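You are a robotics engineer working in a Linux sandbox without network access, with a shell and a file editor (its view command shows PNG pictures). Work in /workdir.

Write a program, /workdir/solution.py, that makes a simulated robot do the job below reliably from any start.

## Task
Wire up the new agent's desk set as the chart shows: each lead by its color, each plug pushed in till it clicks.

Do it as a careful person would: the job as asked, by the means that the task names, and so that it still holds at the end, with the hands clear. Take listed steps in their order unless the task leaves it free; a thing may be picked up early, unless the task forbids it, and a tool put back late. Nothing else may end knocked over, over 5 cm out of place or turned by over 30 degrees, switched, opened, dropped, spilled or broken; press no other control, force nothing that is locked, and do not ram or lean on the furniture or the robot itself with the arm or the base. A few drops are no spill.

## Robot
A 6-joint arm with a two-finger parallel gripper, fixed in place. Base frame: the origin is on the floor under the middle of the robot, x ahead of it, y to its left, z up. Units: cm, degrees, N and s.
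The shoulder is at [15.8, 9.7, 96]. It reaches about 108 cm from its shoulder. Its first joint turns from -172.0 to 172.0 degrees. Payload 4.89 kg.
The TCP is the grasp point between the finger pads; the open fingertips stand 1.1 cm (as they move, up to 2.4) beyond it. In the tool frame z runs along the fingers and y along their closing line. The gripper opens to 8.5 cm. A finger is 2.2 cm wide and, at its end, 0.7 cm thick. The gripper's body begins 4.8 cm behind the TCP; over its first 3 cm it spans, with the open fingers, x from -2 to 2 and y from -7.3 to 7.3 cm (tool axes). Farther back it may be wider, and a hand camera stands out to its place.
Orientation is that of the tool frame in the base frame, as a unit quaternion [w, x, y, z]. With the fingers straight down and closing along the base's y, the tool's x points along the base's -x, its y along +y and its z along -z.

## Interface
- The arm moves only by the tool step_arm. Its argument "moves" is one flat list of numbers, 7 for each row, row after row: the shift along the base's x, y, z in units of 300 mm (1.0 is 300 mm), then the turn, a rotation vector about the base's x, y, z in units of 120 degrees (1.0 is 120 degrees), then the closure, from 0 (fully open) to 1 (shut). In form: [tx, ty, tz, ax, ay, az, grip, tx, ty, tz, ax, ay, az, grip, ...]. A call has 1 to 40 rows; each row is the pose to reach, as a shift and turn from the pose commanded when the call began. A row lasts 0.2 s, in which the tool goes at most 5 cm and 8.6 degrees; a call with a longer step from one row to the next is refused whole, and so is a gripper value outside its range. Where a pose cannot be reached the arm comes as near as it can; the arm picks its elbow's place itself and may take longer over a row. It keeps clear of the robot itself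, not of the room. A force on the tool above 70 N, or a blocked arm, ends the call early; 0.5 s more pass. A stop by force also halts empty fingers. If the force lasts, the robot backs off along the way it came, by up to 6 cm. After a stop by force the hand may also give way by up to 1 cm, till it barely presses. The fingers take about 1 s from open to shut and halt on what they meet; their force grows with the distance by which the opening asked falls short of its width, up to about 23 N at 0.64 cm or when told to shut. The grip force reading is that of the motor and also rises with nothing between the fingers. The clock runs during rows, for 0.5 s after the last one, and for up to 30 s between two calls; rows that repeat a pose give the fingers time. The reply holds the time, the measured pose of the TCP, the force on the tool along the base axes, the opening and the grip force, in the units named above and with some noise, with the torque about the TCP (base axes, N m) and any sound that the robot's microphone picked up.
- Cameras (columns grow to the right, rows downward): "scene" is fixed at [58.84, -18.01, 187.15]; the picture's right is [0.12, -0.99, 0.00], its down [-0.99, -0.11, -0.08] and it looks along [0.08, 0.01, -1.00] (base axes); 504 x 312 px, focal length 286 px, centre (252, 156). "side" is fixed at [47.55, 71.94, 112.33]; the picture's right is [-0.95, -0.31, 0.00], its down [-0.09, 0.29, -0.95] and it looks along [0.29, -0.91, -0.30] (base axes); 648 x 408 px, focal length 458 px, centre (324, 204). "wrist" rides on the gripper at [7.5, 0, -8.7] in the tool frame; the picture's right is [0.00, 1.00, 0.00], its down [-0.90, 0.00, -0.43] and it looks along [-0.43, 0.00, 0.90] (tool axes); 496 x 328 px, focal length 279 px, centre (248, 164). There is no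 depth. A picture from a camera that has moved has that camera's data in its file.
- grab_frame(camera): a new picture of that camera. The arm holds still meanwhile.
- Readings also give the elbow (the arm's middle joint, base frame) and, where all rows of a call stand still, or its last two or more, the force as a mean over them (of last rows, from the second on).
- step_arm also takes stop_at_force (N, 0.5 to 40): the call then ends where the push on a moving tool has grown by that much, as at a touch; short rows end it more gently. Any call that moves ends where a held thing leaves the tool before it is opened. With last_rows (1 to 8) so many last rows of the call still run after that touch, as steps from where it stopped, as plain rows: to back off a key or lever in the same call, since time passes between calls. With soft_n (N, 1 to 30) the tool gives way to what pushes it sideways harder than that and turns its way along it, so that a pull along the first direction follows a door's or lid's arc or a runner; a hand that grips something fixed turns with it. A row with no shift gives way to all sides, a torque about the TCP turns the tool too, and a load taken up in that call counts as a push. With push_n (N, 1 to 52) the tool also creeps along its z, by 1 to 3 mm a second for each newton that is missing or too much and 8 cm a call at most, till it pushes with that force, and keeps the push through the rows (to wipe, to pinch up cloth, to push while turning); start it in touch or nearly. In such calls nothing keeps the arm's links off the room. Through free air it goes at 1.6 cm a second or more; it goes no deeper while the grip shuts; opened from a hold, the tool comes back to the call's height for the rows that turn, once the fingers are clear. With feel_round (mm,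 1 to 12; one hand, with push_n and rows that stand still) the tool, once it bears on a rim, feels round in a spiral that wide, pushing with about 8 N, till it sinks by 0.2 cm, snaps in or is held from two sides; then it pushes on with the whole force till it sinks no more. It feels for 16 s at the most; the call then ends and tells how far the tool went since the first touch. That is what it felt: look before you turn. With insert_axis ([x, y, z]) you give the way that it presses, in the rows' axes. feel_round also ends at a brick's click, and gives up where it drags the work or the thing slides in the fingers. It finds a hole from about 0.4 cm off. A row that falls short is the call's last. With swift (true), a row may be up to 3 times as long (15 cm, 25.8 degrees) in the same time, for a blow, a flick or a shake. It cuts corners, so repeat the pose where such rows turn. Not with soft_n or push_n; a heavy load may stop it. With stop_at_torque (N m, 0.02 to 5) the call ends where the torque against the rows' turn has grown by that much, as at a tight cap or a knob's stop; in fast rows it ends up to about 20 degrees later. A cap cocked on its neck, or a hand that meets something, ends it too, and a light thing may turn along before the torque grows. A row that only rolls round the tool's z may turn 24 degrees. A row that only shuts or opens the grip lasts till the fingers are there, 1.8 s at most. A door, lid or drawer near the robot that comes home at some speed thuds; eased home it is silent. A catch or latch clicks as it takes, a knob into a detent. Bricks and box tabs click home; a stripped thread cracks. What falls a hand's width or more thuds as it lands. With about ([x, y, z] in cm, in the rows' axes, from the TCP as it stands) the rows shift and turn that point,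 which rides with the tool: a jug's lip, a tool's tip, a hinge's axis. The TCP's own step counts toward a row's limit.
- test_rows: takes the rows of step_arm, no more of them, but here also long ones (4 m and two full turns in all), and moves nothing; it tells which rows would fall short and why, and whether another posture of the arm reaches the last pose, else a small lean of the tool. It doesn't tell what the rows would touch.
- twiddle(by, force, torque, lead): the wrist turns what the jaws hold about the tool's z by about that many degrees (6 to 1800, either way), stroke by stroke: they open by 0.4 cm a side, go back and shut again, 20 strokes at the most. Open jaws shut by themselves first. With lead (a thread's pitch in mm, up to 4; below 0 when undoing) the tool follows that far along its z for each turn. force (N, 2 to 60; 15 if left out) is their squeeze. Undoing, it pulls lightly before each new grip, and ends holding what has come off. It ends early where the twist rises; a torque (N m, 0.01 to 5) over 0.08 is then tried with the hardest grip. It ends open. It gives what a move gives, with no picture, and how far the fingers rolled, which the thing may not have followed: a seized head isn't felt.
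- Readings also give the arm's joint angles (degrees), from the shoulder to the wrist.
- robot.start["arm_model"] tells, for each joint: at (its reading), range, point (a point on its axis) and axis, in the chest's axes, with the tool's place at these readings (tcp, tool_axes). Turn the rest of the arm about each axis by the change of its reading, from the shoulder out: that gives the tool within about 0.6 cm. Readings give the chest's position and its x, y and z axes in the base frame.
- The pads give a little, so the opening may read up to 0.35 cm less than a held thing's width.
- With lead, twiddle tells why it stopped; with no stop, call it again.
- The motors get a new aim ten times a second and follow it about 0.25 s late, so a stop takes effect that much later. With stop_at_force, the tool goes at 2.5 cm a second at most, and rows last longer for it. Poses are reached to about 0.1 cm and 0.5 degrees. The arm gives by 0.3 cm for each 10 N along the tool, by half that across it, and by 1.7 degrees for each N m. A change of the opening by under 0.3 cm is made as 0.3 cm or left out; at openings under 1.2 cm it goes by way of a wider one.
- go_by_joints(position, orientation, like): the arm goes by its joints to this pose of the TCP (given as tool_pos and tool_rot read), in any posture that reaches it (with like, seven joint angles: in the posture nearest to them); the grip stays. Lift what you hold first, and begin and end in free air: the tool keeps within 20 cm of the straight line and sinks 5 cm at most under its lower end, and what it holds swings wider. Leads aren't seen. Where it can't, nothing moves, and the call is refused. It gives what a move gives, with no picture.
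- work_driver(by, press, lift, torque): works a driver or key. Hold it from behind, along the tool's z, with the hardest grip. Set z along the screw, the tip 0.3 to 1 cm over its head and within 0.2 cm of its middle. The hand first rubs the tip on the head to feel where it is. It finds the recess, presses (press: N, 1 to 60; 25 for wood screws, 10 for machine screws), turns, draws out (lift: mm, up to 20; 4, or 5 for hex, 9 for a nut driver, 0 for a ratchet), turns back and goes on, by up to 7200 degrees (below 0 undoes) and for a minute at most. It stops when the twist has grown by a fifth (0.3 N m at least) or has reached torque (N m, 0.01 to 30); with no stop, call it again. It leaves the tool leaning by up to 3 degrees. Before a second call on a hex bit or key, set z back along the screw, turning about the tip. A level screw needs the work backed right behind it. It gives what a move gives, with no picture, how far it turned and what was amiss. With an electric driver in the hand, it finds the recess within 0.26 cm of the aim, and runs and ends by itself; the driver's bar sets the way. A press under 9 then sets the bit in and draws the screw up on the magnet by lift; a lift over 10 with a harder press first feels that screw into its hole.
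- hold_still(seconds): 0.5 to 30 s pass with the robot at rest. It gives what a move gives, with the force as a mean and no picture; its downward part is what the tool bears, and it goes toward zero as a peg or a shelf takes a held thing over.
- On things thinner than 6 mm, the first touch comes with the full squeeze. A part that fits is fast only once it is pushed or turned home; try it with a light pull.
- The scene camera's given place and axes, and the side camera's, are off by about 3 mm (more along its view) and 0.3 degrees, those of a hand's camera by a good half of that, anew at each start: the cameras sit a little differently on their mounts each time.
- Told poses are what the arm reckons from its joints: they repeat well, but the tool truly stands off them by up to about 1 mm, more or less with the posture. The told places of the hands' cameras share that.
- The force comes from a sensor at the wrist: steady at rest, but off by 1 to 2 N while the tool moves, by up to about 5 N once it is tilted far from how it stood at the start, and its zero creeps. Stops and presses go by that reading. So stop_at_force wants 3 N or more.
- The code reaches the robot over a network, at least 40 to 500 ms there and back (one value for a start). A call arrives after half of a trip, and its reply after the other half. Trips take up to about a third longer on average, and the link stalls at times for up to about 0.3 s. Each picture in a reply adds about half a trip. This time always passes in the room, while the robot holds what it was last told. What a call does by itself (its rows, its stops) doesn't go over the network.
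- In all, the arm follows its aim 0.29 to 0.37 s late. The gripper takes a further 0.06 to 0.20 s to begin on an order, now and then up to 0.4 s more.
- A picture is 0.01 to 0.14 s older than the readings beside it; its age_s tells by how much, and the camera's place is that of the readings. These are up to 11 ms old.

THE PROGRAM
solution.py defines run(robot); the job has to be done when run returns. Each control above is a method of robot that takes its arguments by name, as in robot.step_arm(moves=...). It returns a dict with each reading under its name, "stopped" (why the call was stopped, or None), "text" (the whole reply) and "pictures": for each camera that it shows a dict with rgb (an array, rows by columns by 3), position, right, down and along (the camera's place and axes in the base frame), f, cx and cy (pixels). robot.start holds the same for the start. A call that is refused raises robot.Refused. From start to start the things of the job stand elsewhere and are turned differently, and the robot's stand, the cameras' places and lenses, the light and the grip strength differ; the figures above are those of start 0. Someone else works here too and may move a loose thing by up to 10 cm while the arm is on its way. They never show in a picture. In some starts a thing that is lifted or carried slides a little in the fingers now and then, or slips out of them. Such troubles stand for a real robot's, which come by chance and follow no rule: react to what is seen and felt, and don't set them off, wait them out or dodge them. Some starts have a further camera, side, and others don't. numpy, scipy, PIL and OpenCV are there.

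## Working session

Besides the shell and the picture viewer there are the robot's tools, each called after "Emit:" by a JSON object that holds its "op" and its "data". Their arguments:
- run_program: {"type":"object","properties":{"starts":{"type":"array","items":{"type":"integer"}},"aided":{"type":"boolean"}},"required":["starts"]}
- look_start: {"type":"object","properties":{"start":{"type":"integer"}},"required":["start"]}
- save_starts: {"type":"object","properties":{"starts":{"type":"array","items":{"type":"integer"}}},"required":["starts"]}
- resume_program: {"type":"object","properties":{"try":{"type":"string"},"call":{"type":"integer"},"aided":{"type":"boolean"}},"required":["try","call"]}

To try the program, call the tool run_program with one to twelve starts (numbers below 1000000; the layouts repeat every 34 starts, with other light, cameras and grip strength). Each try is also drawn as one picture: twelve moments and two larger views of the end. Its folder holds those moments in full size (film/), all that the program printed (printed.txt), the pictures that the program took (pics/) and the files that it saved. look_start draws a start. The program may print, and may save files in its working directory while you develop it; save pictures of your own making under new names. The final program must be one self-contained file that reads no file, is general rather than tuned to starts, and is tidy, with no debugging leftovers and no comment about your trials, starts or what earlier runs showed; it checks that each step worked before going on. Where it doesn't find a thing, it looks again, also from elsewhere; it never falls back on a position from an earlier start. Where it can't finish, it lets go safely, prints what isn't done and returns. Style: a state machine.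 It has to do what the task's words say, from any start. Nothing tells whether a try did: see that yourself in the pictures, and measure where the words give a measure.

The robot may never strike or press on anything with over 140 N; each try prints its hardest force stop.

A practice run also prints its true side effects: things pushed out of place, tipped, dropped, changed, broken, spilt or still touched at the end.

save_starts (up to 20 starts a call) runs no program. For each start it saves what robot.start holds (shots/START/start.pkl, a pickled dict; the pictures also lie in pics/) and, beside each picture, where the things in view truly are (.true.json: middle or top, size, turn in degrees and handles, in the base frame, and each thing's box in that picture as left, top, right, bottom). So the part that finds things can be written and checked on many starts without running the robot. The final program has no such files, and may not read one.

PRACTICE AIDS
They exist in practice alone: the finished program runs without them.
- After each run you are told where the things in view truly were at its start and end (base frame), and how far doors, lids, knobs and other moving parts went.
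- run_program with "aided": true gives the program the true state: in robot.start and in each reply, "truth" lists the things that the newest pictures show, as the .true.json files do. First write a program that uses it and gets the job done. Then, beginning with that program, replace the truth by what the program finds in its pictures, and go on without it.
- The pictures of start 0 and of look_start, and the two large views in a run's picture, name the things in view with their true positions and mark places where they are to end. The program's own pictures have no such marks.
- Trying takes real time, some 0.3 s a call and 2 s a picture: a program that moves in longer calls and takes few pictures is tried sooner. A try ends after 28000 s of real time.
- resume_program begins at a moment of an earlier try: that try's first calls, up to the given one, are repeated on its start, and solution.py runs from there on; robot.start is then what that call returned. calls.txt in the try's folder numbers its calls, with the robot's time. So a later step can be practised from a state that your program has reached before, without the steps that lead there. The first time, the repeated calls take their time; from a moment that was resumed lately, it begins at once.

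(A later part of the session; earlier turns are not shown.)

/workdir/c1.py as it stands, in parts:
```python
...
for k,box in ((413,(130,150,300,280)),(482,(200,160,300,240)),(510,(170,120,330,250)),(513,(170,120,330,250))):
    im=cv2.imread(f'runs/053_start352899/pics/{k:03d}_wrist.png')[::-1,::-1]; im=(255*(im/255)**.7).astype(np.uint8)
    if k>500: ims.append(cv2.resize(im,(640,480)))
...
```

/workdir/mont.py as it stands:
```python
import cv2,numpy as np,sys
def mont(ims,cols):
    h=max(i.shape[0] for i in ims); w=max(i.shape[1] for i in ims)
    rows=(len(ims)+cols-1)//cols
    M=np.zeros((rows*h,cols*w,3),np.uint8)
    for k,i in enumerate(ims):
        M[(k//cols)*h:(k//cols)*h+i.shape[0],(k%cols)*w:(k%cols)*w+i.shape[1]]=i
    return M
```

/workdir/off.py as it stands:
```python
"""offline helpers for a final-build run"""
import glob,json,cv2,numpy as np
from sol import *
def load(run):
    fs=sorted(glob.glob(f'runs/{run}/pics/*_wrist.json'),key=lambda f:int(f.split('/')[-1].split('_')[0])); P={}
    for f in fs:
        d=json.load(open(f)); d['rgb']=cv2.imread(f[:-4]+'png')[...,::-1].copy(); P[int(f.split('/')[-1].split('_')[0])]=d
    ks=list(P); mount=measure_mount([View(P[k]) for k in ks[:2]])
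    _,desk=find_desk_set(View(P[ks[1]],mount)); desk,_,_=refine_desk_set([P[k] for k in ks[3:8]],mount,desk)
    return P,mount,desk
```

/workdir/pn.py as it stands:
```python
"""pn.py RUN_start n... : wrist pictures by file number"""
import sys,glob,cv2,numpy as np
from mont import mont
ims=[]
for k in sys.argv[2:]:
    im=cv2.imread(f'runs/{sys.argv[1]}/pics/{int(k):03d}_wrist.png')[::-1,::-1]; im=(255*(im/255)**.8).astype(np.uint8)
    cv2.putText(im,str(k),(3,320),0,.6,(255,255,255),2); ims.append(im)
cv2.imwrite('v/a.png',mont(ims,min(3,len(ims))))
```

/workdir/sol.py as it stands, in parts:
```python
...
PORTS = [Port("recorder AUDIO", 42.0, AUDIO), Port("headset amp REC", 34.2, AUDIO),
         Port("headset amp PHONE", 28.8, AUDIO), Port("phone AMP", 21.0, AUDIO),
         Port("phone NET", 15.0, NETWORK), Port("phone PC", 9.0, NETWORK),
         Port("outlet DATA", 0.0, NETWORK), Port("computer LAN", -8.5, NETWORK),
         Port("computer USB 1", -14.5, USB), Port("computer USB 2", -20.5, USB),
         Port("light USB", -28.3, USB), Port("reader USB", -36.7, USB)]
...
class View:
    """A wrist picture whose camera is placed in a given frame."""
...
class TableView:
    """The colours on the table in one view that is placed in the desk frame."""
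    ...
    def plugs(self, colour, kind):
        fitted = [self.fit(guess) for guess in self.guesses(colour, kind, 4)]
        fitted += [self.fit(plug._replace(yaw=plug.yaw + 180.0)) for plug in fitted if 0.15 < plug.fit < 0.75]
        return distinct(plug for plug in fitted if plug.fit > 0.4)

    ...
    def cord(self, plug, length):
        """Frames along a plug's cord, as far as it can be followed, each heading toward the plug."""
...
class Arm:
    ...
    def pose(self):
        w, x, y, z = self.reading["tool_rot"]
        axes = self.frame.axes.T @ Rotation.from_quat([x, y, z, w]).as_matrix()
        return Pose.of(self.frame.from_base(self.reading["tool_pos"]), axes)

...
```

Emit:
{"op": "run_program", "data": {"starts": [495945,494925,327625,281794,539560,735093,96990,430840,835516,87485,84021,734654]}}

```text
start 495945: the program ran to its end; ended at 1002 s after 584 calls; force stops 0; side effects: none; picture: runs/063_start495945/film.png
truly, at the start (base frame, cm): red lead middle [61.6, 1.3, 74.4]; red plug middle [73.7, 3.8, 74.5], turned -92.0 degrees; red plug middle [71.9, -2.0, 74.5], turned -91.0 degrees; green lead middle [50.8, 8.8, 74.3]; green plug middle [62.4, 8.7, 74.5], turned -105.0 degrees; green plug middle [60.8, 3.0, 74.6], turned -108.0 degrees; blue lead middle [62.0, -19.8, 74.3]; blue plug middle [73.3, -22.5, 74.6], turned -119.0 degrees; blue plug middle [70.4, -27.8, 74.6], turned -119.0 degrees; yellow lead middle [57.1, -4.9, 74.4]; yellow plug middle [67.8, -5.8, 74.7], turned -115.0 degrees; yellow plug middle [67.3, -11.7, 74.6], turned -112.0 degrees; purple lead middle [60.6, -57.0, 74.3]; purple plug middle [68.1, -48.4, 74.5], turned -56.0 degrees; purple plug middle [71.4, -53.3, 74.5],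 turned -56.0 degrees; orange lead middle [54.8, -42.5, 74.3]
truly, at the end (base frame, cm): red lead middle [64.6, 16.9, 75.8]; red plug middle [75.3, 21.5, 77.3], turned -90.0 degrees; red plug middle [75.3, 13.7, 77.3], turned -90.0 degrees; green lead middle [64.3, 4.5, 75.8]; green plug middle [75.4, 8.3, 77.3], turned -90.0 degrees; green plug middle [75.3, 0.5, 77.3], turned -90.0 degrees; blue lead middle [65.2, -15.1, 76.0]; blue plug middle [75.3, -5.5, 77.3], turned -90.0 degrees; blue plug middle [75.3, -20.5, 77.3], turned -90.0 degrees; yellow lead middle [65.1, -18.9, 76.1]; yellow plug middle [75.3, -11.5, 77.4], turned -90.0 degrees; yellow plug middle [75.3, -29.0, 77.3], turned -91.0 degrees; purple lead middle [64.6, -41.9, 75.7]; purple plug middle [75.1, -35.0, 77.3], turned -90.0 degrees; purple plug middle [75.1, -48.8, 77.3], turned -90.0 degrees; orange lead middle [64.8, -49.2, 75.8]
The plug in the phone PC port is not surely home; pressing it again.
All twelve plugs have clicked home.

start 494925: the program ran to its end; ended at 880 s after 524 calls; force stops 0; side effects: none; picture: runs/063_start494925/film.png
truly, at the start (base frame, cm): red lead middle [61.6, 1.3, 74.4]; red plug middle [73.7, 3.8, 74.5], turned -92.0 degrees; red plug middle [71.9, -2.0, 74.5], turned -91.0 degrees; green lead middle [50.8, 8.8, 74.3]; green plug middle [62.4, 8.7, 74.5], turned -105.0 degrees; green plug middle [60.8, 3.0, 74.6], turned -108.0 degrees; blue lead middle [62.0, -19.8, 74.3]; blue plug middle [73.3, -22.5, 74.6], turned -119.0 degrees; blue plug middle [70.4, -27.8, 74.6], turned -119.0 degrees; yellow lead middle [57.1, -4.9, 74.4]; yellow plug middle [67.8, -5.8, 74.7], turned -115.0 degrees; yellow plug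 middle [67.3, -11.7, 74.6], turned -112.0 degrees; purple lead middle [60.6, -57.0, 74.3]; purple plug middle [68.1, -48.4, 74.5], turned -56.0 degrees; purple plug middle [71.4, -53.3, 74.5], turned -56.0 degrees; orange lead middle [54.8, -42.5, 74.3]
truly, at the end (base frame, cm): red lead middle [64.6, 18.3, 75.5]; red plug middle [75.3, 21.5, 77.3], turned -90.0 degrees; red plug middle [75.3, 13.7, 77.3], turned -90.0 degrees; green lead middle [64.3, 4.5, 75.8]; green plug middle [75.3, 8.3, 77.3], turned -90.0 degrees; green plug middle [75.4, 0.5, 77.3], turned -90.0 degrees; blue lead middle [64.7, -12.9, 75.7]; blue plug middle [75.3, -5.5, 77.3], turned -90.0 degrees; blue plug middle [75.3, -20.5, 77.3], turned -90.0 degrees; yellow lead middle [65.0, -20.1, 75.8]; yellow plug middle [75.3, -11.5, 77.3], turned -90.0 degrees; yellow plug middle [75.3, -29.0, 77.3], turned -90.0 degrees; purple lead middle [64.6, -41.9, 75.8]; purple plug middle [75.1, -35.0, 77.3], turned -90.0 degrees; purple plug middle [75.1, -48.8, 77.3], turned -90.0 degrees; orange lead middle [64.8, -49.1, 75.8]
The plug in the phone PC port is not surely home; pressing it again.
All twelve plugs have clicked home.

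start 327625: the program ran to its end; ended at 1002 s after 697 calls; force stops 0; side effects: none; picture: runs/063_start327625/film.png
truly, at the start (base frame, cm): red lead middle [61.9, -6.4, 74.4]; red plug middle [73.1, -3.5, 74.6], turned -88.0 degrees; red plug middle [73.1, -9.4, 74.5], turned -91.0 degrees; green lead middle [62.0, -0.6, 74.4]; green plug middle [71.5, 6.1, 74.5], turned -70.0 degrees; green plug middle [73.6, 0.5, 74.5], turned -71.0 degrees; blue lead middle [49.0, -32.4, 74.4]; blue plug middle [58.4, -25.5, 74.6], turned -70.0 degrees; blue plug middle [60.5, -31.3, 74.8], turned -69.0 degrees; yellow lead middle [55.4, -22.3, 74.3]; yellow plug middle [63.4, -14.2, 74.6], turned -57.0 degrees; yellow plug middle [66.6, -19.2, 74.6], turned -57.0 degrees; purple lead middle [48.2, -62.0, 74.3]; purple plug middle [55.6, -53.4, 74.5], turned -56.0 degrees; purple plug middle [59.0, -58.4, 74.5], turned -56.0 degrees; orange lead middle [55.9, -34.3, 74.3]
truly, at the end (base frame, cm): red lead middle [64.3, 12.7, 75.7]; red plug middle [75.3, 16.5, 77.3], turned -90.0 degrees; red plug middle [75.3, 8.7, 77.3], turned -90.0 degrees; green lead middle [64.3, -1.0, 76.0]; green plug middle [75.3, -4.5, 77.3], turned 90.0 degrees; green plug middle [75.3, 3.3, 77.3], turned 90.0 degrees; blue lead middle [64.7, -18.1, 75.7]; blue plug middle [75.3, -10.5, 77.3], turned -90.0 degrees; blue plug middle [75.3, -25.5, 77.3], turned -90.0 degrees; yellow lead middle [65.0, -25.1, 75.7]; yellow plug middle [75.3, -16.5, 77.3], turned -90.0 degrees; yellow plug middle [75.3, -34.0, 77.3], turned -90.0 degrees; purple lead middle [64.6, -46.9, 75.7]; purple plug middle [75.1, -40.0, 77.3], turned -90.0 degrees; purple plug middle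 [75.1, -53.8, 77.3], turned -90.0 degrees; orange lead middle [64.8, -54.1, 75.8]
The grip on the red lead did not hold; trying anew.
The grip on the red lead did not hold; trying anew.
The plug in the phone NET port is not surely home; pressing it again.
All twelve plugs have clicked home.

start 281794: the program ran to its end; ended at 987 s after 649 calls; force stops 0; side effects: none; picture: runs/063_start281794/film.png
truly, at the start (base frame, cm): red lead middle [62.1, 2.9, 74.3]; red plug middle [73.7, 3.1, 74.5], turned -104.0 degrees; red plug middle [72.3, -2.7, 74.5], turned -104.0 degrees; green lead middle [63.2, 22.9, 74.3]; green plug middle [74.4, 20.0, 74.5], turned -119.0 degrees; green plug middle [71.5, 14.8, 74.5], turned -119.0 degrees; blue lead middle [54.9, -29.0, 74.3]; blue plug middle [65.1, -23.6, 74.7], turned -77.0 degrees; blue plug middle [66.5, -29.4, 74.6], turned -77.0 degrees; yellow lead middle [65.6, -23.9, 74.3]; yellow plug middle [72.9, -14.9, 74.6], turned -54.0 degrees; yellow plug middle [76.4, -19.7, 74.6], turned -54.0 degrees; purple lead middle [55.4, -58.6, 74.3]; purple plug middle [63.3, -50.5, 74.5], turned -60.0 degrees; purple plug middle [66.3, -55.7, 74.5], turned -60.0 degrees; orange lead middle [60.4, -36.9, 74.3]
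truly, at the end (base frame, cm): red lead middle [69.4, 13.2, 75.8]; red plug middle [80.3, 16.5, 77.3], turned -90.0 degrees; red plug middle [80.3, 8.7, 77.3], turned -90.0 degrees; green lead middle [69.3, -0.6, 75.8]; green plug middle [80.3, 3.3, 77.3], turned -90.0 degrees; green plug middle [80.3, -4.5, 77.3], turned -90.0 degrees; blue lead middle [69.8, -17.6, 75.8]; blue plug middle [80.3, -10.5, 77.3], turned -90.0 degrees; blue plug middle [80.3, -25.5, 77.3], turned -90.0 degrees; yellow lead middle [70.0, -25.3, 75.7]; yellow plug middle [80.3, -16.5, 77.3], turned -89.0 degrees; yellow plug middle [80.3, -34.0, 77.3], turned -90.0 degrees; purple lead middle [69.8, -47.1, 75.7]; purple plug middle [80.1, -40.0, 77.3], turned -90.0 degrees; purple plug middle [80.1, -53.8, 77.3], turned -90.0 degrees; orange lead middle [69.8, -54.0, 75.7]
The plug in the computer LAN port is not surely home; pressing it again.
The plug in the light USB port is not surely home; pressing it again.
The plug in the phone AMP port is not surely home; pressing it again.
The plug in the headset amp REC port is not surely home; pressing it again.
The plug in the recorder AUDIO port is not surely home; pressing it again.
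All twelve plugs have clicked home.

start 539560: the program ran to its end; ended at 1069 s after 757 calls; force stops 0; side effects: none; picture: runs/063_start539560/film.png
truly, at the start (base frame, cm): red lead middle [58.8, -5.8, 74.3]; red plug middle [68.3, 0.9, 74.5], turned -70.0 degrees; red plug middle [70.4, -4.7, 74.5], turned -70.0 degrees; green lead middle [47.1, 12.8, 74.3]; green plug middle [58.5, 10.9, 74.5], turned -115.0 degrees; green plug middle [56.0, 5.4, 74.5], turned -115.0 degrees; blue lead middle [60.3, -19.4, 74.4]; blue plug middle [70.3, -25.0, 74.7], turned -132.0 degrees; blue plug middle [66.5, -29.2, 74.7], turned -132.0 degrees; yellow lead middle [61.0, -21.3, 74.4]; yellow plug middle [69.7, -13.7, 74.7], turned -64.0 degrees; yellow plug middle [72.3, -19.1, 74.6], turned -65.0 degrees; purple lead middle [53.1, -61.6, 74.3]; purple plug middle [60.2, -52.7, 74.5], turned -54.0 degrees; purple plug middle [63.7, -57.5, 74.5], turned -54.0 degrees; orange lead middle [56.8, -48.5, 74.3]
truly, at the end (base frame, cm): red lead middle [64.3, 12.7, 75.8]; red plug middle [75.3, 16.5, 77.3], turned -90.0 degrees; red plug middle [75.3, 8.7, 77.3], turned -90.0 degrees; green lead middle [64.7, -2.3, 75.7]; green plug middle [75.3, 3.3, 77.3], turned -90.0 degrees; green plug middle [75.3, -4.5, 77.3], turned -90.0 degrees; blue lead middle [64.8, -17.9, 75.8]; blue plug middle [75.3, -10.5, 77.3], turned -90.0 degrees; blue plug middle [75.3, -25.5, 77.3], turned -90.0 degrees; yellow lead middle [65.0, -25.1, 75.7]; yellow plug middle [75.3, -16.5, 77.3], turned -90.0 degrees; yellow plug middle [75.3, -34.0, 77.3], turned -90.0 degrees; purple lead middle [64.6, -46.8, 75.8]; purple plug middle [75.1, -40.0, 77.3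], turned -90.0 degrees; purple plug middle [75.1, -53.8, 77.3], turned -90.0 degrees; orange lead middle [64.8, -54.1, 75.7]
All twelve plugs have clicked home.

start 735093: the program ran to its end; ended at 778 s after 471 calls; force stops 0; side effects: none; picture: runs/063_start735093/film.png
truly, at the start (base frame, cm): red lead middle [61.4, -1.7, 74.3]; red plug middle [70.8, 4.6, 74.5], turned -70.0 degrees; red plug middle [73.2, -0.9, 74.5], turned -75.0 degrees; green lead middle [66.6, 17.1, 74.3]; green plug middle [75.1, 24.9, 74.5], turned -63.0 degrees; green plug middle [77.9, 19.6, 74.5], turned -62.0 degrees; blue lead middle [64.4, -25.7, 74.5]; blue plug middle [75.6, -22.5, 74.6], turned -90.0 degrees; blue plug middle [75.5, -28.5, 74.6], turned -89.0 degrees; yellow lead middle [67.7, -13.3, 74.3]; yellow plug middle [79.6, -11.6, 74.6], turned -92.0 degrees; yellow plug middle [77.9, -16.5, 74.6], turned -91.0 degrees; purple lead middle [57.1, -45.3, 74.3]; purple plug middle [68.5, -45.5, 74.5], turned -107.0 degrees; purple plug middle [66.7, -51.3, 74.5], turned -107.0 degrees; orange lead middle [61.5, -33.2, 74.4]
truly, at the end (base frame, cm): red lead middle [74.3, 17.7, 75.8]; red plug middle [85.3, 21.5, 77.3], turned -90.0 degrees; red plug middle [85.3, 13.7, 77.3], turned -90.0 degrees; green lead middle [74.3, 4.3, 75.8]; green plug middle [85.3, 8.3, 77.3], turned -90.0 degrees; green plug middle [85.3, 0.5, 77.3], turned -90.0 degrees; blue lead middle [74.7, -13.2, 75.8]; blue plug middle [85.3, -5.5, 77.3], turned -90.0 degrees; blue plug middle [85.3, -20.5, 77.3], turned -90.0 degrees; yellow lead middle [75.0, -20.3, 75.7]; yellow plug middle [85.3, -11.5, 77.3], turned -90.0 degrees; yellow plug middle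 [85.3, -29.0, 77.3], turned -90.0 degrees; purple lead middle [74.6, -41.9, 75.8]; purple plug middle [85.1, -35.0, 77.3], turned -90.0 degrees; purple plug middle [85.1, -48.8, 77.3], turned -90.0 degrees; orange lead middle [74.8, -49.0, 75.8]
All twelve plugs have clicked home.

start 96990: the program ran to its end; ended at 929 s after 594 calls; force stops 0; side effects: none; picture: runs/063_start96990/film.png
truly, at the start (base frame, cm): red lead middle [61.8, 0.0, 74.3]; red plug middle [71.5, 6.3, 74.5], turned -72.0 degrees; red plug middle [73.3, 0.6, 74.5], turned -72.0 degrees; green lead middle [49.2, 10.3, 74.3]; green plug middle [60.8, 9.2, 74.5], turned -110.0 degrees; green plug middle [58.7, 3.6, 74.6], turned -110.0 degrees; blue lead middle [54.6, -17.7, 74.5]; blue plug middle [66.0, -19.7, 74.7], turned -115.0 degrees; blue plug middle [63.4, -25.1, 74.6], turned -115.0 degrees; yellow lead middle [58.1, -12.4, 74.3]; yellow plug middle [68.0, -6.5, 74.6], turned -74.0 degrees; yellow plug middle [69.7, -12.3, 74.6], turned -74.0 degrees; purple lead middle [58.7, -57.6, 74.3]; purple plug middle [69.9, -55.9, 74.5], turned -97.0 degrees; purple plug middle [69.2, -61.9, 74.5], turned -97.0 degrees; orange lead middle [54.2, -36.2, 74.3]
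truly, at the end (base frame, cm): red lead middle [64.3, 17.4, 75.8]; red plug middle [75.4, 21.5, 77.3], turned -90.0 degrees; red plug middle [75.4, 13.7, 77.3], turned -90.0 degrees; green lead middle [64.4, 3.6, 75.7]; green plug middle [75.4, 8.3, 77.3], turned -90.0 degrees; green plug middle [75.3, 0.5, 77.3], turned -90.0 degrees; blue lead middle [64.7, -13.0, 75.8]; blue plug middle [75.3, -5.5, 77.3], turned -90.0 degrees; blue plug middle [75.3, -20.5, 77.3], turned -90.0 degrees; yellow lead middle [65.0, -20.3, 75.7]; yellow plug middle [75.3, -11.5, 77.3], turned -90.0 degrees; yellow plug middle [75.3, -29.0, 77.3], turned -90.0 degrees; purple lead middle [64.6, -41.9, 75.8]; purple plug middle [75.1, -35.1, 77.3], turned -90.0 degrees; purple plug middle [75.1, -48.8, 77.3], turned -90.0 degrees; orange lead middle [64.8, -49.2, 75.8]
All twelve plugs have clicked home.

start 430840: the program ran to its end; ended at 1777 s after 1615 calls; force stops 0; side effects: none; picture: runs/063_start430840/film.png
truly, at the start (base frame, cm): red lead middle [63.7, -6.8, 74.3]; red plug middle [73.5, -0.6, 74.5], turned -73.0 degrees; red plug middle [75.3, -6.3, 74.5], turned -73.0 degrees; green lead middle [60.0, 7.5, 74.3]; green plug middle [71.2, 10.5, 74.5], turned -90.0 degrees; green plug middle [71.1, 4.5, 74.5], turned -90.0 degrees; blue lead middle [66.0, -31.6, 74.3]; blue plug middle [77.3, -34.2, 74.6], turned -118.0 degrees; blue plug middle [74.5, -39.5, 74.6], turned -118.0 degrees; yellow lead middle [60.1, -19.0, 74.3]; yellow plug middle [71.3, -16.2, 74.6], turned -91.0 degrees; yellow plug middle [71.2, -22.2, 74.6], turned -91.0 degrees; purple lead middle [64.5, -62.4, 74.3]; purple plug middle [74.6, -58.9, 74.5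], turned -89.0 degrees; purple plug middle [76.2, -64.7, 74.5], turned -93.0 degrees; orange lead middle [56.5, -51.4, 74.3]
truly, at the end (base frame, cm): red lead middle [69.3, 7.5, 75.8]; red plug middle [80.3, 11.5, 77.3], turned -90.0 degrees; red plug middle [80.4, 3.7, 77.3], turned -90.0 degrees; green lead middle [69.4, -5.9, 75.7]; green plug middle [80.3, -1.7, 77.3], turned -90.0 degrees; green plug middle [80.3, -9.5, 77.3], turned -90.0 degrees; blue lead middle [69.7, -23.0, 75.7]; blue plug middle [80.3, -15.5, 77.3], turned -90.0 degrees; blue plug middle [80.3, -30.5, 77.3], turned -90.0 degrees; yellow lead middle [69.9, -30.3, 75.8]; yellow plug middle [80.3, -21.5, 77.3], turned -90.0 degrees; yellow plug middle [80.3, -39.0, 77.3], turned -90.0 degrees; purple lead middle [69.6, -51.9, 75.8]; purple plug middle [80.1, -45.0, 77.3], turned -90.0 degrees; purple plug middle [80.1, -58.8, 77.3], turned -90.0 degrees; orange lead middle [66.7, -62.1, 75.7]
Not done: the computer USB 2 port has no plug in it.

start 835516: the program ran to its end; ended at 774 s after 460 calls; force stops 0; side effects: none; picture: runs/063_start835516/film.png
truly, at the start (base frame, cm): red lead middle [66.0, 7.6, 74.3]; red plug middle [77.1, 10.7, 74.5], turned -89.0 degrees; red plug middle [77.2, 4.7, 74.5], turned -89.0 degrees; green lead middle [61.8, 23.3, 74.3]; green plug middle [73.3, 24.3, 74.5], turned -100.0 degrees; green plug middle [72.3, 18.4, 74.5], turned -100.0 degrees; blue lead middle [61.6, -22.4, 74.3]; blue plug middle [72.8, -19.5, 74.6], turned -90.0 degrees; blue plug middle [72.7, -25.5, 74.6], turned -90.0 degrees; yellow lead middle [71.7, -5.1, 74.3]; yellow plug middle [82.3, -0.6, 74.6], turned -82.0 degrees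; yellow plug middle [83.1, -6.6, 74.6], turned -82.0 degrees; purple lead middle [68.5, -54.6, 74.3]; purple plug middle [79.2, -50.6, 74.5], turned -85.0 degrees; purple plug middle [79.7, -56.6, 74.5], turned -85.0 degrees; orange lead middle [60.6, -39.0, 74.3]
truly, at the end (base frame, cm): red lead middle [74.3, 22.5, 75.8]; red plug middle [85.4, 26.5, 77.3], turned -90.0 degrees; red plug middle [85.4, 18.7, 77.3], turned -90.0 degrees; green lead middle [74.4, 8.6, 75.7]; green plug middle [85.3, 13.3, 77.3], turned -90.0 degrees; green plug middle [85.4, 5.5, 77.3], turned -90.0 degrees; blue lead middle [74.7, -8.0, 75.8]; blue plug middle [85.3, -0.6, 77.3], turned -90.0 degrees; blue plug middle [85.3, -15.6, 77.3], turned -90.0 degrees; yellow lead middle [75.0, -15.3, 75.7]; yellow plug middle [85.3, -6.6, 77.3], turned -90.0 degrees; yellow plug middle [85.3, -24.1, 77.3], turned -90.0 degrees; purple lead middle [74.6, -36.9, 75.7]; purple plug middle [85.1, -30.1, 77.3], turned -90.0 degrees; purple plug middle [85.1, -43.9, 77.3], turned -90.0 degrees; orange lead middle [74.8, -44.2, 75.8]
All twelve plugs have clicked home.

start 87485: the program ran to its end; ended at 861 s after 458 calls; force stops 0; side effects: none; picture: runs/063_start87485/film.png
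truly, at the start (base frame, cm): red lead middle [59.3, -19.0, 74.3]; red plug middle [70.3, -15.2, 74.5], turned -86.0 degrees; red plug middle [70.7, -21.2, 74.5], turned -86.0 degrees; green lead middle [61.6, 0.9, 74.3]; green plug middle [72.2, 5.5, 74.5], turned -82.0 degrees; green plug middle [73.1, -0.4, 74.5], turned -82.0 degrees; blue lead middle [57.0, -44.5, 74.3]; blue plug middle [66.9, -38.5, 74.6], turned -74.0 degrees; blue plug middle [68.6, -44.2, 74.6], turned -74.0 degrees; yellow lead middle [62.1, -30.4, 74.3]; yellow plug middle [73.4, -28.2, 74.6], turned -94.0 degrees; yellow plug middle [73.0, -34.2, 74.6], turned -94.0 degrees; purple lead middle [52.8, -69.7, 74.3]; purple plug middle [60.9, -61.7, 74.5], turned -61.0 degrees; purple plug middle [63.8, -66.9, 74.5], turned -61.0 degrees; orange lead middle [58.1, -53.7, 74.3]
truly, at the end (base frame, cm): red lead middle [69.3, 2.7, 75.8]; red plug middle [80.3, 6.5, 77.3], turned -90.0 degrees; red plug middle [80.3, -1.3, 77.3], turned -90.0 degrees; green lead middle [69.4, -11.3, 75.8]; green plug middle [80.3, -6.7, 77.3], turned -90.0 degrees; green plug middle [80.3, -14.5, 77.3], turned -90.0 degrees; blue lead middle [69.7, -27.9, 75.8]; blue plug middle [80.3, -20.5, 77.3], turned -90.0 degrees; blue plug middle [80.3, -35.5, 77.3], turned -90.0 degrees; yellow lead middle [69.9, -35.3, 75.7]; yellow plug middle [80.3, -26.5, 77.3], turned -90.0 degrees; yellow plug middle [80.3, -44.0, 77.3], turned -90.0 degrees; purple lead middle [69.6, -56.9, 75.8]; purple plug middle [80.1, -50.1, 77.3], turned -90.0 degrees; purple plug middle [80.1, -63.8, 77.3], turned -90.0 degrees; orange lead middle [69.8, -64.1, 75.9]
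All twelve plugs have clicked home.

start 84021: the program ran to its end; ended at 801 s after 460 calls; force stops 0; side effects: none; picture: runs/063_start84021/film.png
truly, at the start (base frame, cm): red lead middle [45.3, -0.6, 74.3]; red plug middle [56.9, -0.4, 74.5], turned -104.0 degrees; red plug middle [55.5, -6.2, 74.5], turned -104.0 degrees; green lead middle [49.9, 17.8, 74.3]; green plug middle [57.9, 26.3, 74.5], turned -58.0 degrees; green plug middle [61.0, 21.1, 74.5], turned -58.0 degrees; blue lead middle [55.0, -14.8, 74.3]; blue plug middle [65.9, -18.8, 74.6], turned -125.0 degrees; blue plug middle [62.5, -23.7, 74.6], turned -125.0 degrees; yellow lead middle [54.0, -9.1, 74.7]; yellow plug middle [64.5, -5.1, 74.6], turned -82.0 degrees; yellow plug middle [65.4, -11.1, 74.6], turned -82.0 degrees; purple lead middle [51.4, -50.2, 74.3]; purple plug middle [60.1, -43.0, 74.5], turned -66.0 degrees; purple plug middle [62.6, -48.5, 74.5], turned -66.0 degrees; orange lead middle [56.0, -30.2, 74.3]
truly, at the end (base frame, cm): red lead middle [59.3, 22.7, 75.8]; red plug middle [70.4, 26.5, 77.3], turned -90.0 degrees; red plug middle [70.4, 18.7, 77.3], turned -90.0 degrees; green lead middle [59.3, 9.5, 75.8]; green plug middle [70.4, 13.3, 77.3], turned -90.0 degrees; green plug middle [70.3, 5.5, 77.3], turned -90.0 degrees; blue lead middle [59.7, -8.0, 75.8]; blue plug middle [70.3, -0.5, 77.3], turned -90.0 degrees; blue plug middle [70.3, -15.5, 77.3], turned -90.0 degrees; yellow lead middle [60.0, -14.9, 75.8]; yellow plug middle [70.3, -6.6, 77.3], turned -90.0 degrees; yellow plug middle [70.3, -24.0, 77.3], turned -90.0 degrees; purple lead middle [59.6, -36.9, 75.7]; purple plug middle [70.1, -30.0, 77.2],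 turned -90.0 degrees; purple plug middle [70.1, -43.8, 77.3], turned -90.0 degrees; orange lead middle [59.8, -44.2, 75.7]
All twelve plugs have clicked home.

start 734654: the program ran to its end; ended at 905 s after 480 calls; force stops 0; side effects: none; picture: runs/063_start734654/film.png
truly, at the start (base frame, cm): red lead middle [60.9, 2.1, 74.3]; red plug middle [72.0, 6.1, 74.5], turned -79.0 degrees; red plug middle [72.0, -0.1, 74.5], turned -86.0 degrees; green lead middle [65.3, 11.5, 74.3]; green plug middle [75.9, 16.4, 74.5], turned -80.0 degrees; green plug middle [76.9, 10.5, 74.5], turned -80.0 degrees; blue lead middle [64.7, -19.0, 74.3]; blue plug middle [76.1, -21.0, 74.6], turned -115.0 degrees; blue plug middle [73.6, -26.4, 74.6], turned -115.0 degrees; yellow lead middle [66.7, -8.3, 74.3]; yellow plug middle [78.3, -7.9, 74.6], turned -99.0 degrees; yellow plug middle [76.9, -13.7, 74.6], turned -103.0 degrees; purple lead middle [67.1, -48.8, 74.3]; purple plug middle [78.8, -47.8, 74.5], turned -99.0 degrees; purple plug middle [77.0, -53.6, 74.5], turned -98.0 degrees; orange lead middle [63.9, -44.0, 74.4]
truly, at the end (base frame, cm): red lead middle [69.3, 17.6, 75.8]; red plug middle [80.4, 21.5, 77.3], turned -90.0 degrees; red plug middle [80.4, 13.7, 77.3], turned -90.0 degrees; green lead middle [69.4, 3.3, 75.7]; green plug middle [80.4, 8.3, 77.3], turned -90.0 degrees; green plug middle [80.3, 0.5, 77.3], turned -90.0 degrees; blue lead middle [69.7, -12.9, 75.8]; blue plug middle [80.3, -5.5, 77.3], turned -90.0 degrees; blue plug middle [80.3, -20.5, 77.3], turned -90.0 degrees; yellow lead middle [70.0, -20.3, 75.7]; yellow plug middle [80.3, -11.5, 77.3], turned -90.0 degrees; yellow plug middle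 [80.3, -29.0, 77.3], turned -90.0 degrees; purple lead middle [70.1, -44.1, 76.0]; purple plug middle [80.1, -35.1, 77.3], turned -90.0 degrees; purple plug middle [80.1, -48.9, 77.3], turned -90.0 degrees; orange lead middle [69.9, -48.0, 75.9]
All twelve plugs have clicked home.
```

```bash
cd /workdir && ls runs/063_start430840/pics | grep png | sed 's/_wrist.png//' | sort -n | tr '\n' ' '; grep -n "" runs/063_start430840/calls.txt | sed -n '1470,1560p' | awk '{printf "%s %s|", $2, substr($4,1,4)}'
```

```text
000 000_scene.png 000_side.png 002 005 008 012 016 019 023 041 045 049 062 066 070 074 078 091 102 105 109 112 116 128 138 142 145 149 152 164 175 178 181 185 188 206 209 213 216 219 222 234 243 247 258 261 264 267 279 288 291 295 298 309 319 322 326 329 340 349 352 355 359 376 379 387 390 398 401 405 422 425 433 436 439 470 473 481 484 487 508 511 520 523 526 554 557 566 569 572 598 601 612 615 618 621 631 641 644 652 655 658 687 690 693 696 706 716 719 727 730 733 765 768 777 780 808 811 819 822 825 848 852 860 863 866 894 897 905 908 937 940 948 951 954 978 981 984 987 998 1009 1012 1020 1023 1026 1051 1054 1057 1060 1070 1079 1087 1091 1118 1126 1129 1132 1162 1170 1173 1204 1212 1215 1243 1251 1254 1257 1291 1299 1303 1331 1339 1342 1345 1367 1375 1378 1381 1409 1418 1421 1424 1448 1456 1459 1462 1490 1498 1501 1532 1540 1543 1546 1574 1582 1585 1613 1621 1624 1627 1650 1654 1657 1659 1661 1663 1665 1667 1669 1671 1673 1675 1677 1679 1653.3 test|1653.7 test|1654.0 test|1654.4 test|1654.8 test|1658.3 step|1658.8 grab|1660.1 test|1662.2 step|1662.7 grab|1663.5 test|1665.9 step|1666.3 grab|1668.3 step|1668.7 test|1669.2 test|1669.7 test|1670.1 test|1670.5 test|1670.8 test|1671.3 test|1671.7 test|1672.0 test|1672.4 test|1672.9 test|1673.3 test|1673.8 test|1674.2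 test|1674.6 test|1675.0 test|1675.5 test|1675.8 test|1676.2 test|1676.6 test|1677.1 test|1677.5 test|1677.8 test|1678.2 test|1678.6 test|1682.2 step|1682.6 grab|1683.5 test|1683.9 test|1684.2 test|1684.6 test|1685.2 test|1685.6 test|1689.2 step|1689.6 grab|1690.9 test|1693.0 step|1693.4 grab|1695.4 step|1695.8 test|1696.3 test|1696.7 test|1697.0 test|1697.5 test|1697.9 test|1698.3 test|1698.7 test|1699.0 test|1699.4 test|1699.8 test|1700.1 test|1700.5 test|1701.0 test|1701.4 test|1701.8 test|1702.1 test|1702.5 test|1702.9 test|1703.2 test|1703.7 test|1704.1 test|1704.6 test|1705.1 test|1705.5 test|1709.2 step|1709.7 grab|1710.7 test|1711.1 test|1711.5 test|1711.9 test|1712.3 test|1712.6 test|1716.2 step|1716.5 grab|1717.7 test|1719.8 step|1720.2 grab|
```

```bash
cd /workdir && python pn.py 063_start430840 379 387 398 401 433 436 1574 1582 1585
```

```text
(no output)
```

View /workdir/v/a.png

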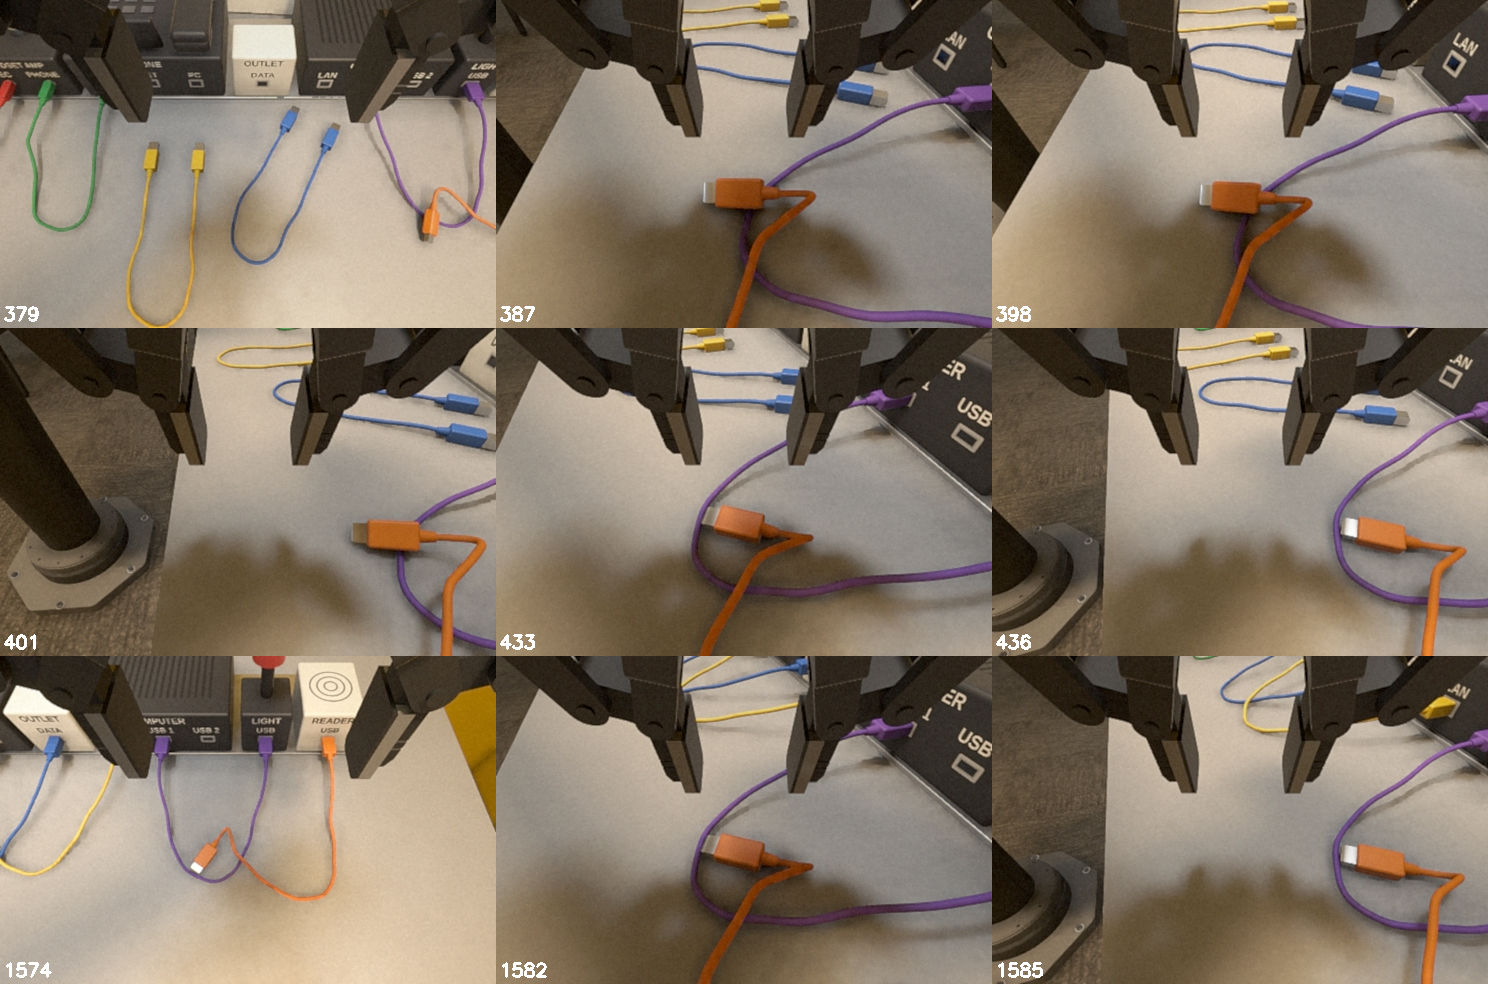

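```bash
cd /workdir && python pn.py 063_start430840 288 291 319 322 349 352 359 376 422; cat > t_a.py <<'E'
from off import *
P,m,desk=load('063_start430840')
plugged=[PORTS[i] for i in (0,1,2,3,8,10,11)]
port=PORTS[9]
for k,w in [(349,8.5),(352,4),(355,4),(376,8.5),(379,8.5),(387,4),(398,4),(422,8.5),(433,4),(1582,4)]:
    v=View(P[k],m,desk); t=TableView(v,w,plugged); ps=t.plugs('orange',port.kind)
    print(k,[np.round(p[2:6],2).tolist() for p in ps])
    if ps and w==4:
        gs=sorted([g for ww in (body_grips,cord_grips) for g in ww(ps[0],t,[],plugged)],key=lambda g:g.cost)
        print('   ',[(g.on_cord,round(g.cost,1),round(g.pose.yaw),round(g.pose.pitch)) for g in gs[:7]],len(gs),[round(f.yaw) for f in t.cord(ps[0],12)])
E
python t_a.py; python -c "
import pickle,glob
s=pickle.load(open(sorted(glob.glob('shots/*/start.pkl'))[0],'rb')); print([(j['at'],j['range']) for j in s['arm_model']['joints']] if 'joints' in s['arm_model'] else str(s['arm_model'])[:900])"
```

```text
349 [[-19.09, -17.64, 82.11, 0.89]]
352 [[-19.1, -17.82, 81.71, 0.86]]
    [(True, 5.0, 82, 6), (True, 5.1, 87, 6), (False, 5.1, 82, 18), (True, 5.2, 87, 6), (False, 5.2, 82, 18), (True, 5.3, 87, 6), (False, 5.3, 82, 18)] 70 [82, 82, 82, 82, 82, 82, 82, 82, 82, 87, 87, 87]
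355 [[-19.16, -17.56, 82.28, 0.88]]
    [(True, 5.2, 82, 6), (False, 5.2, 82, 18), (False, 5.2, 82, 18), (False, 5.4, 82, 18), (False, 5.4, 82, 18), (False, 5.5, 82, 18), (False, 5.5, 82, 25)] 61 [82, 82, 82, 82, 82, 82, 82, 82, 82]
376 [[-18.37, -18.91, 166.14, 0.81]]
379 [[-18.37, -19.3, 155.19, 0.8]]
387 [[-15.79, -19.8, 44.87, 0.41], [-18.37, -23.25, -110.93, 0.4]]
    [(True, 5.0, 60, 6), (True, 5.3, 60, 6), (True, 5.4, 60, 18), (True, 5.7, 60, 18), (True, 5.9, 60, 32), (True, 6.1, 60, 32), (False, 6.3, 45, 18)] 61 [45, 55, 60, 60, 65, 65, 65, 60, 60]
398 [[-15.83, -19.82, 44.68, 0.43]]
    [(True, 4.9, 60, 6), (True, 5.0, 60, 6), (True, 5.3, 60, 18), (True, 5.4, 60, 18), (True, 5.8, 60, 32), (True, 5.9, 60, 32), (False, 6.3, 45, 18)] 61 [45, 55, 60, 60, 60, 65, 65, 60, 60]
422 [[-15.64, -20.9, 146.07, 0.78]]
433 [[-15.81, -20.66, 144.96, 0.75]]
    [(False, 0.0, 145, 18), (False, 0.1, 145, 18), (False, 0.2, 145, 18), (False, 0.3, 145, 25), (False, 0.4, 145, 18), (False, 0.5, 145, 25), (False, 0.6, 145, 25)] 24 [155, 155, 155, 155]
1582 [[-15.78, -20.71, 145.05, 0.74]]
    [(False, 0.0, 145, 18), (False, 0.1, 145, 18), (False, 0.2, 145, 18), (False, 0.3, 145, 25), (False, 0.4, 145, 18), (False, 0.5, 145, 25), (False, 0.6, 145, 25)] 24 [155, 155, 155, 155]
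{'at': [-45.31, -16.54, 0.0, 111.05, 94.53, 90.07, -45.31], 'range': [[-170.0, 170.0], [-95.0, 112.0], [0.0, 0.0], [2.0, 164.0], [-66.0, 273.0], [-170.0, 170.0], [-175.0, 175.0]], 'point': [[6.0, 0.0, 0.0], [15.81, 9.7, 0.0], [15.81, 9.7, 0.0], [-2.01, 9.09, 40.74], [25.47, -18.69, 37.66], [34.5, -9.76, 37.66], [41.53, -16.88, 27.66]], 'axis': [[0.0, 0.0, 1.0], [0.711, 0.7032, 0.0], [0.0, 0.0, 0.0], [0.711, 0.7032, 0.0], [-0.711, -0.7032, 0.0], [-0.7032, 0.711, -0.0003], [-0.0006, -0.001, -1.0]], 'slides': [False, False, False, False, False, False, False], 'tcp': [41.52, -16.89, 13.45], 'tool_axes': [[-1.0, 0.0, 0.0006], [0.0, 1.0, -0.001], [-0.0006, -0.001, -1.0]]}
```

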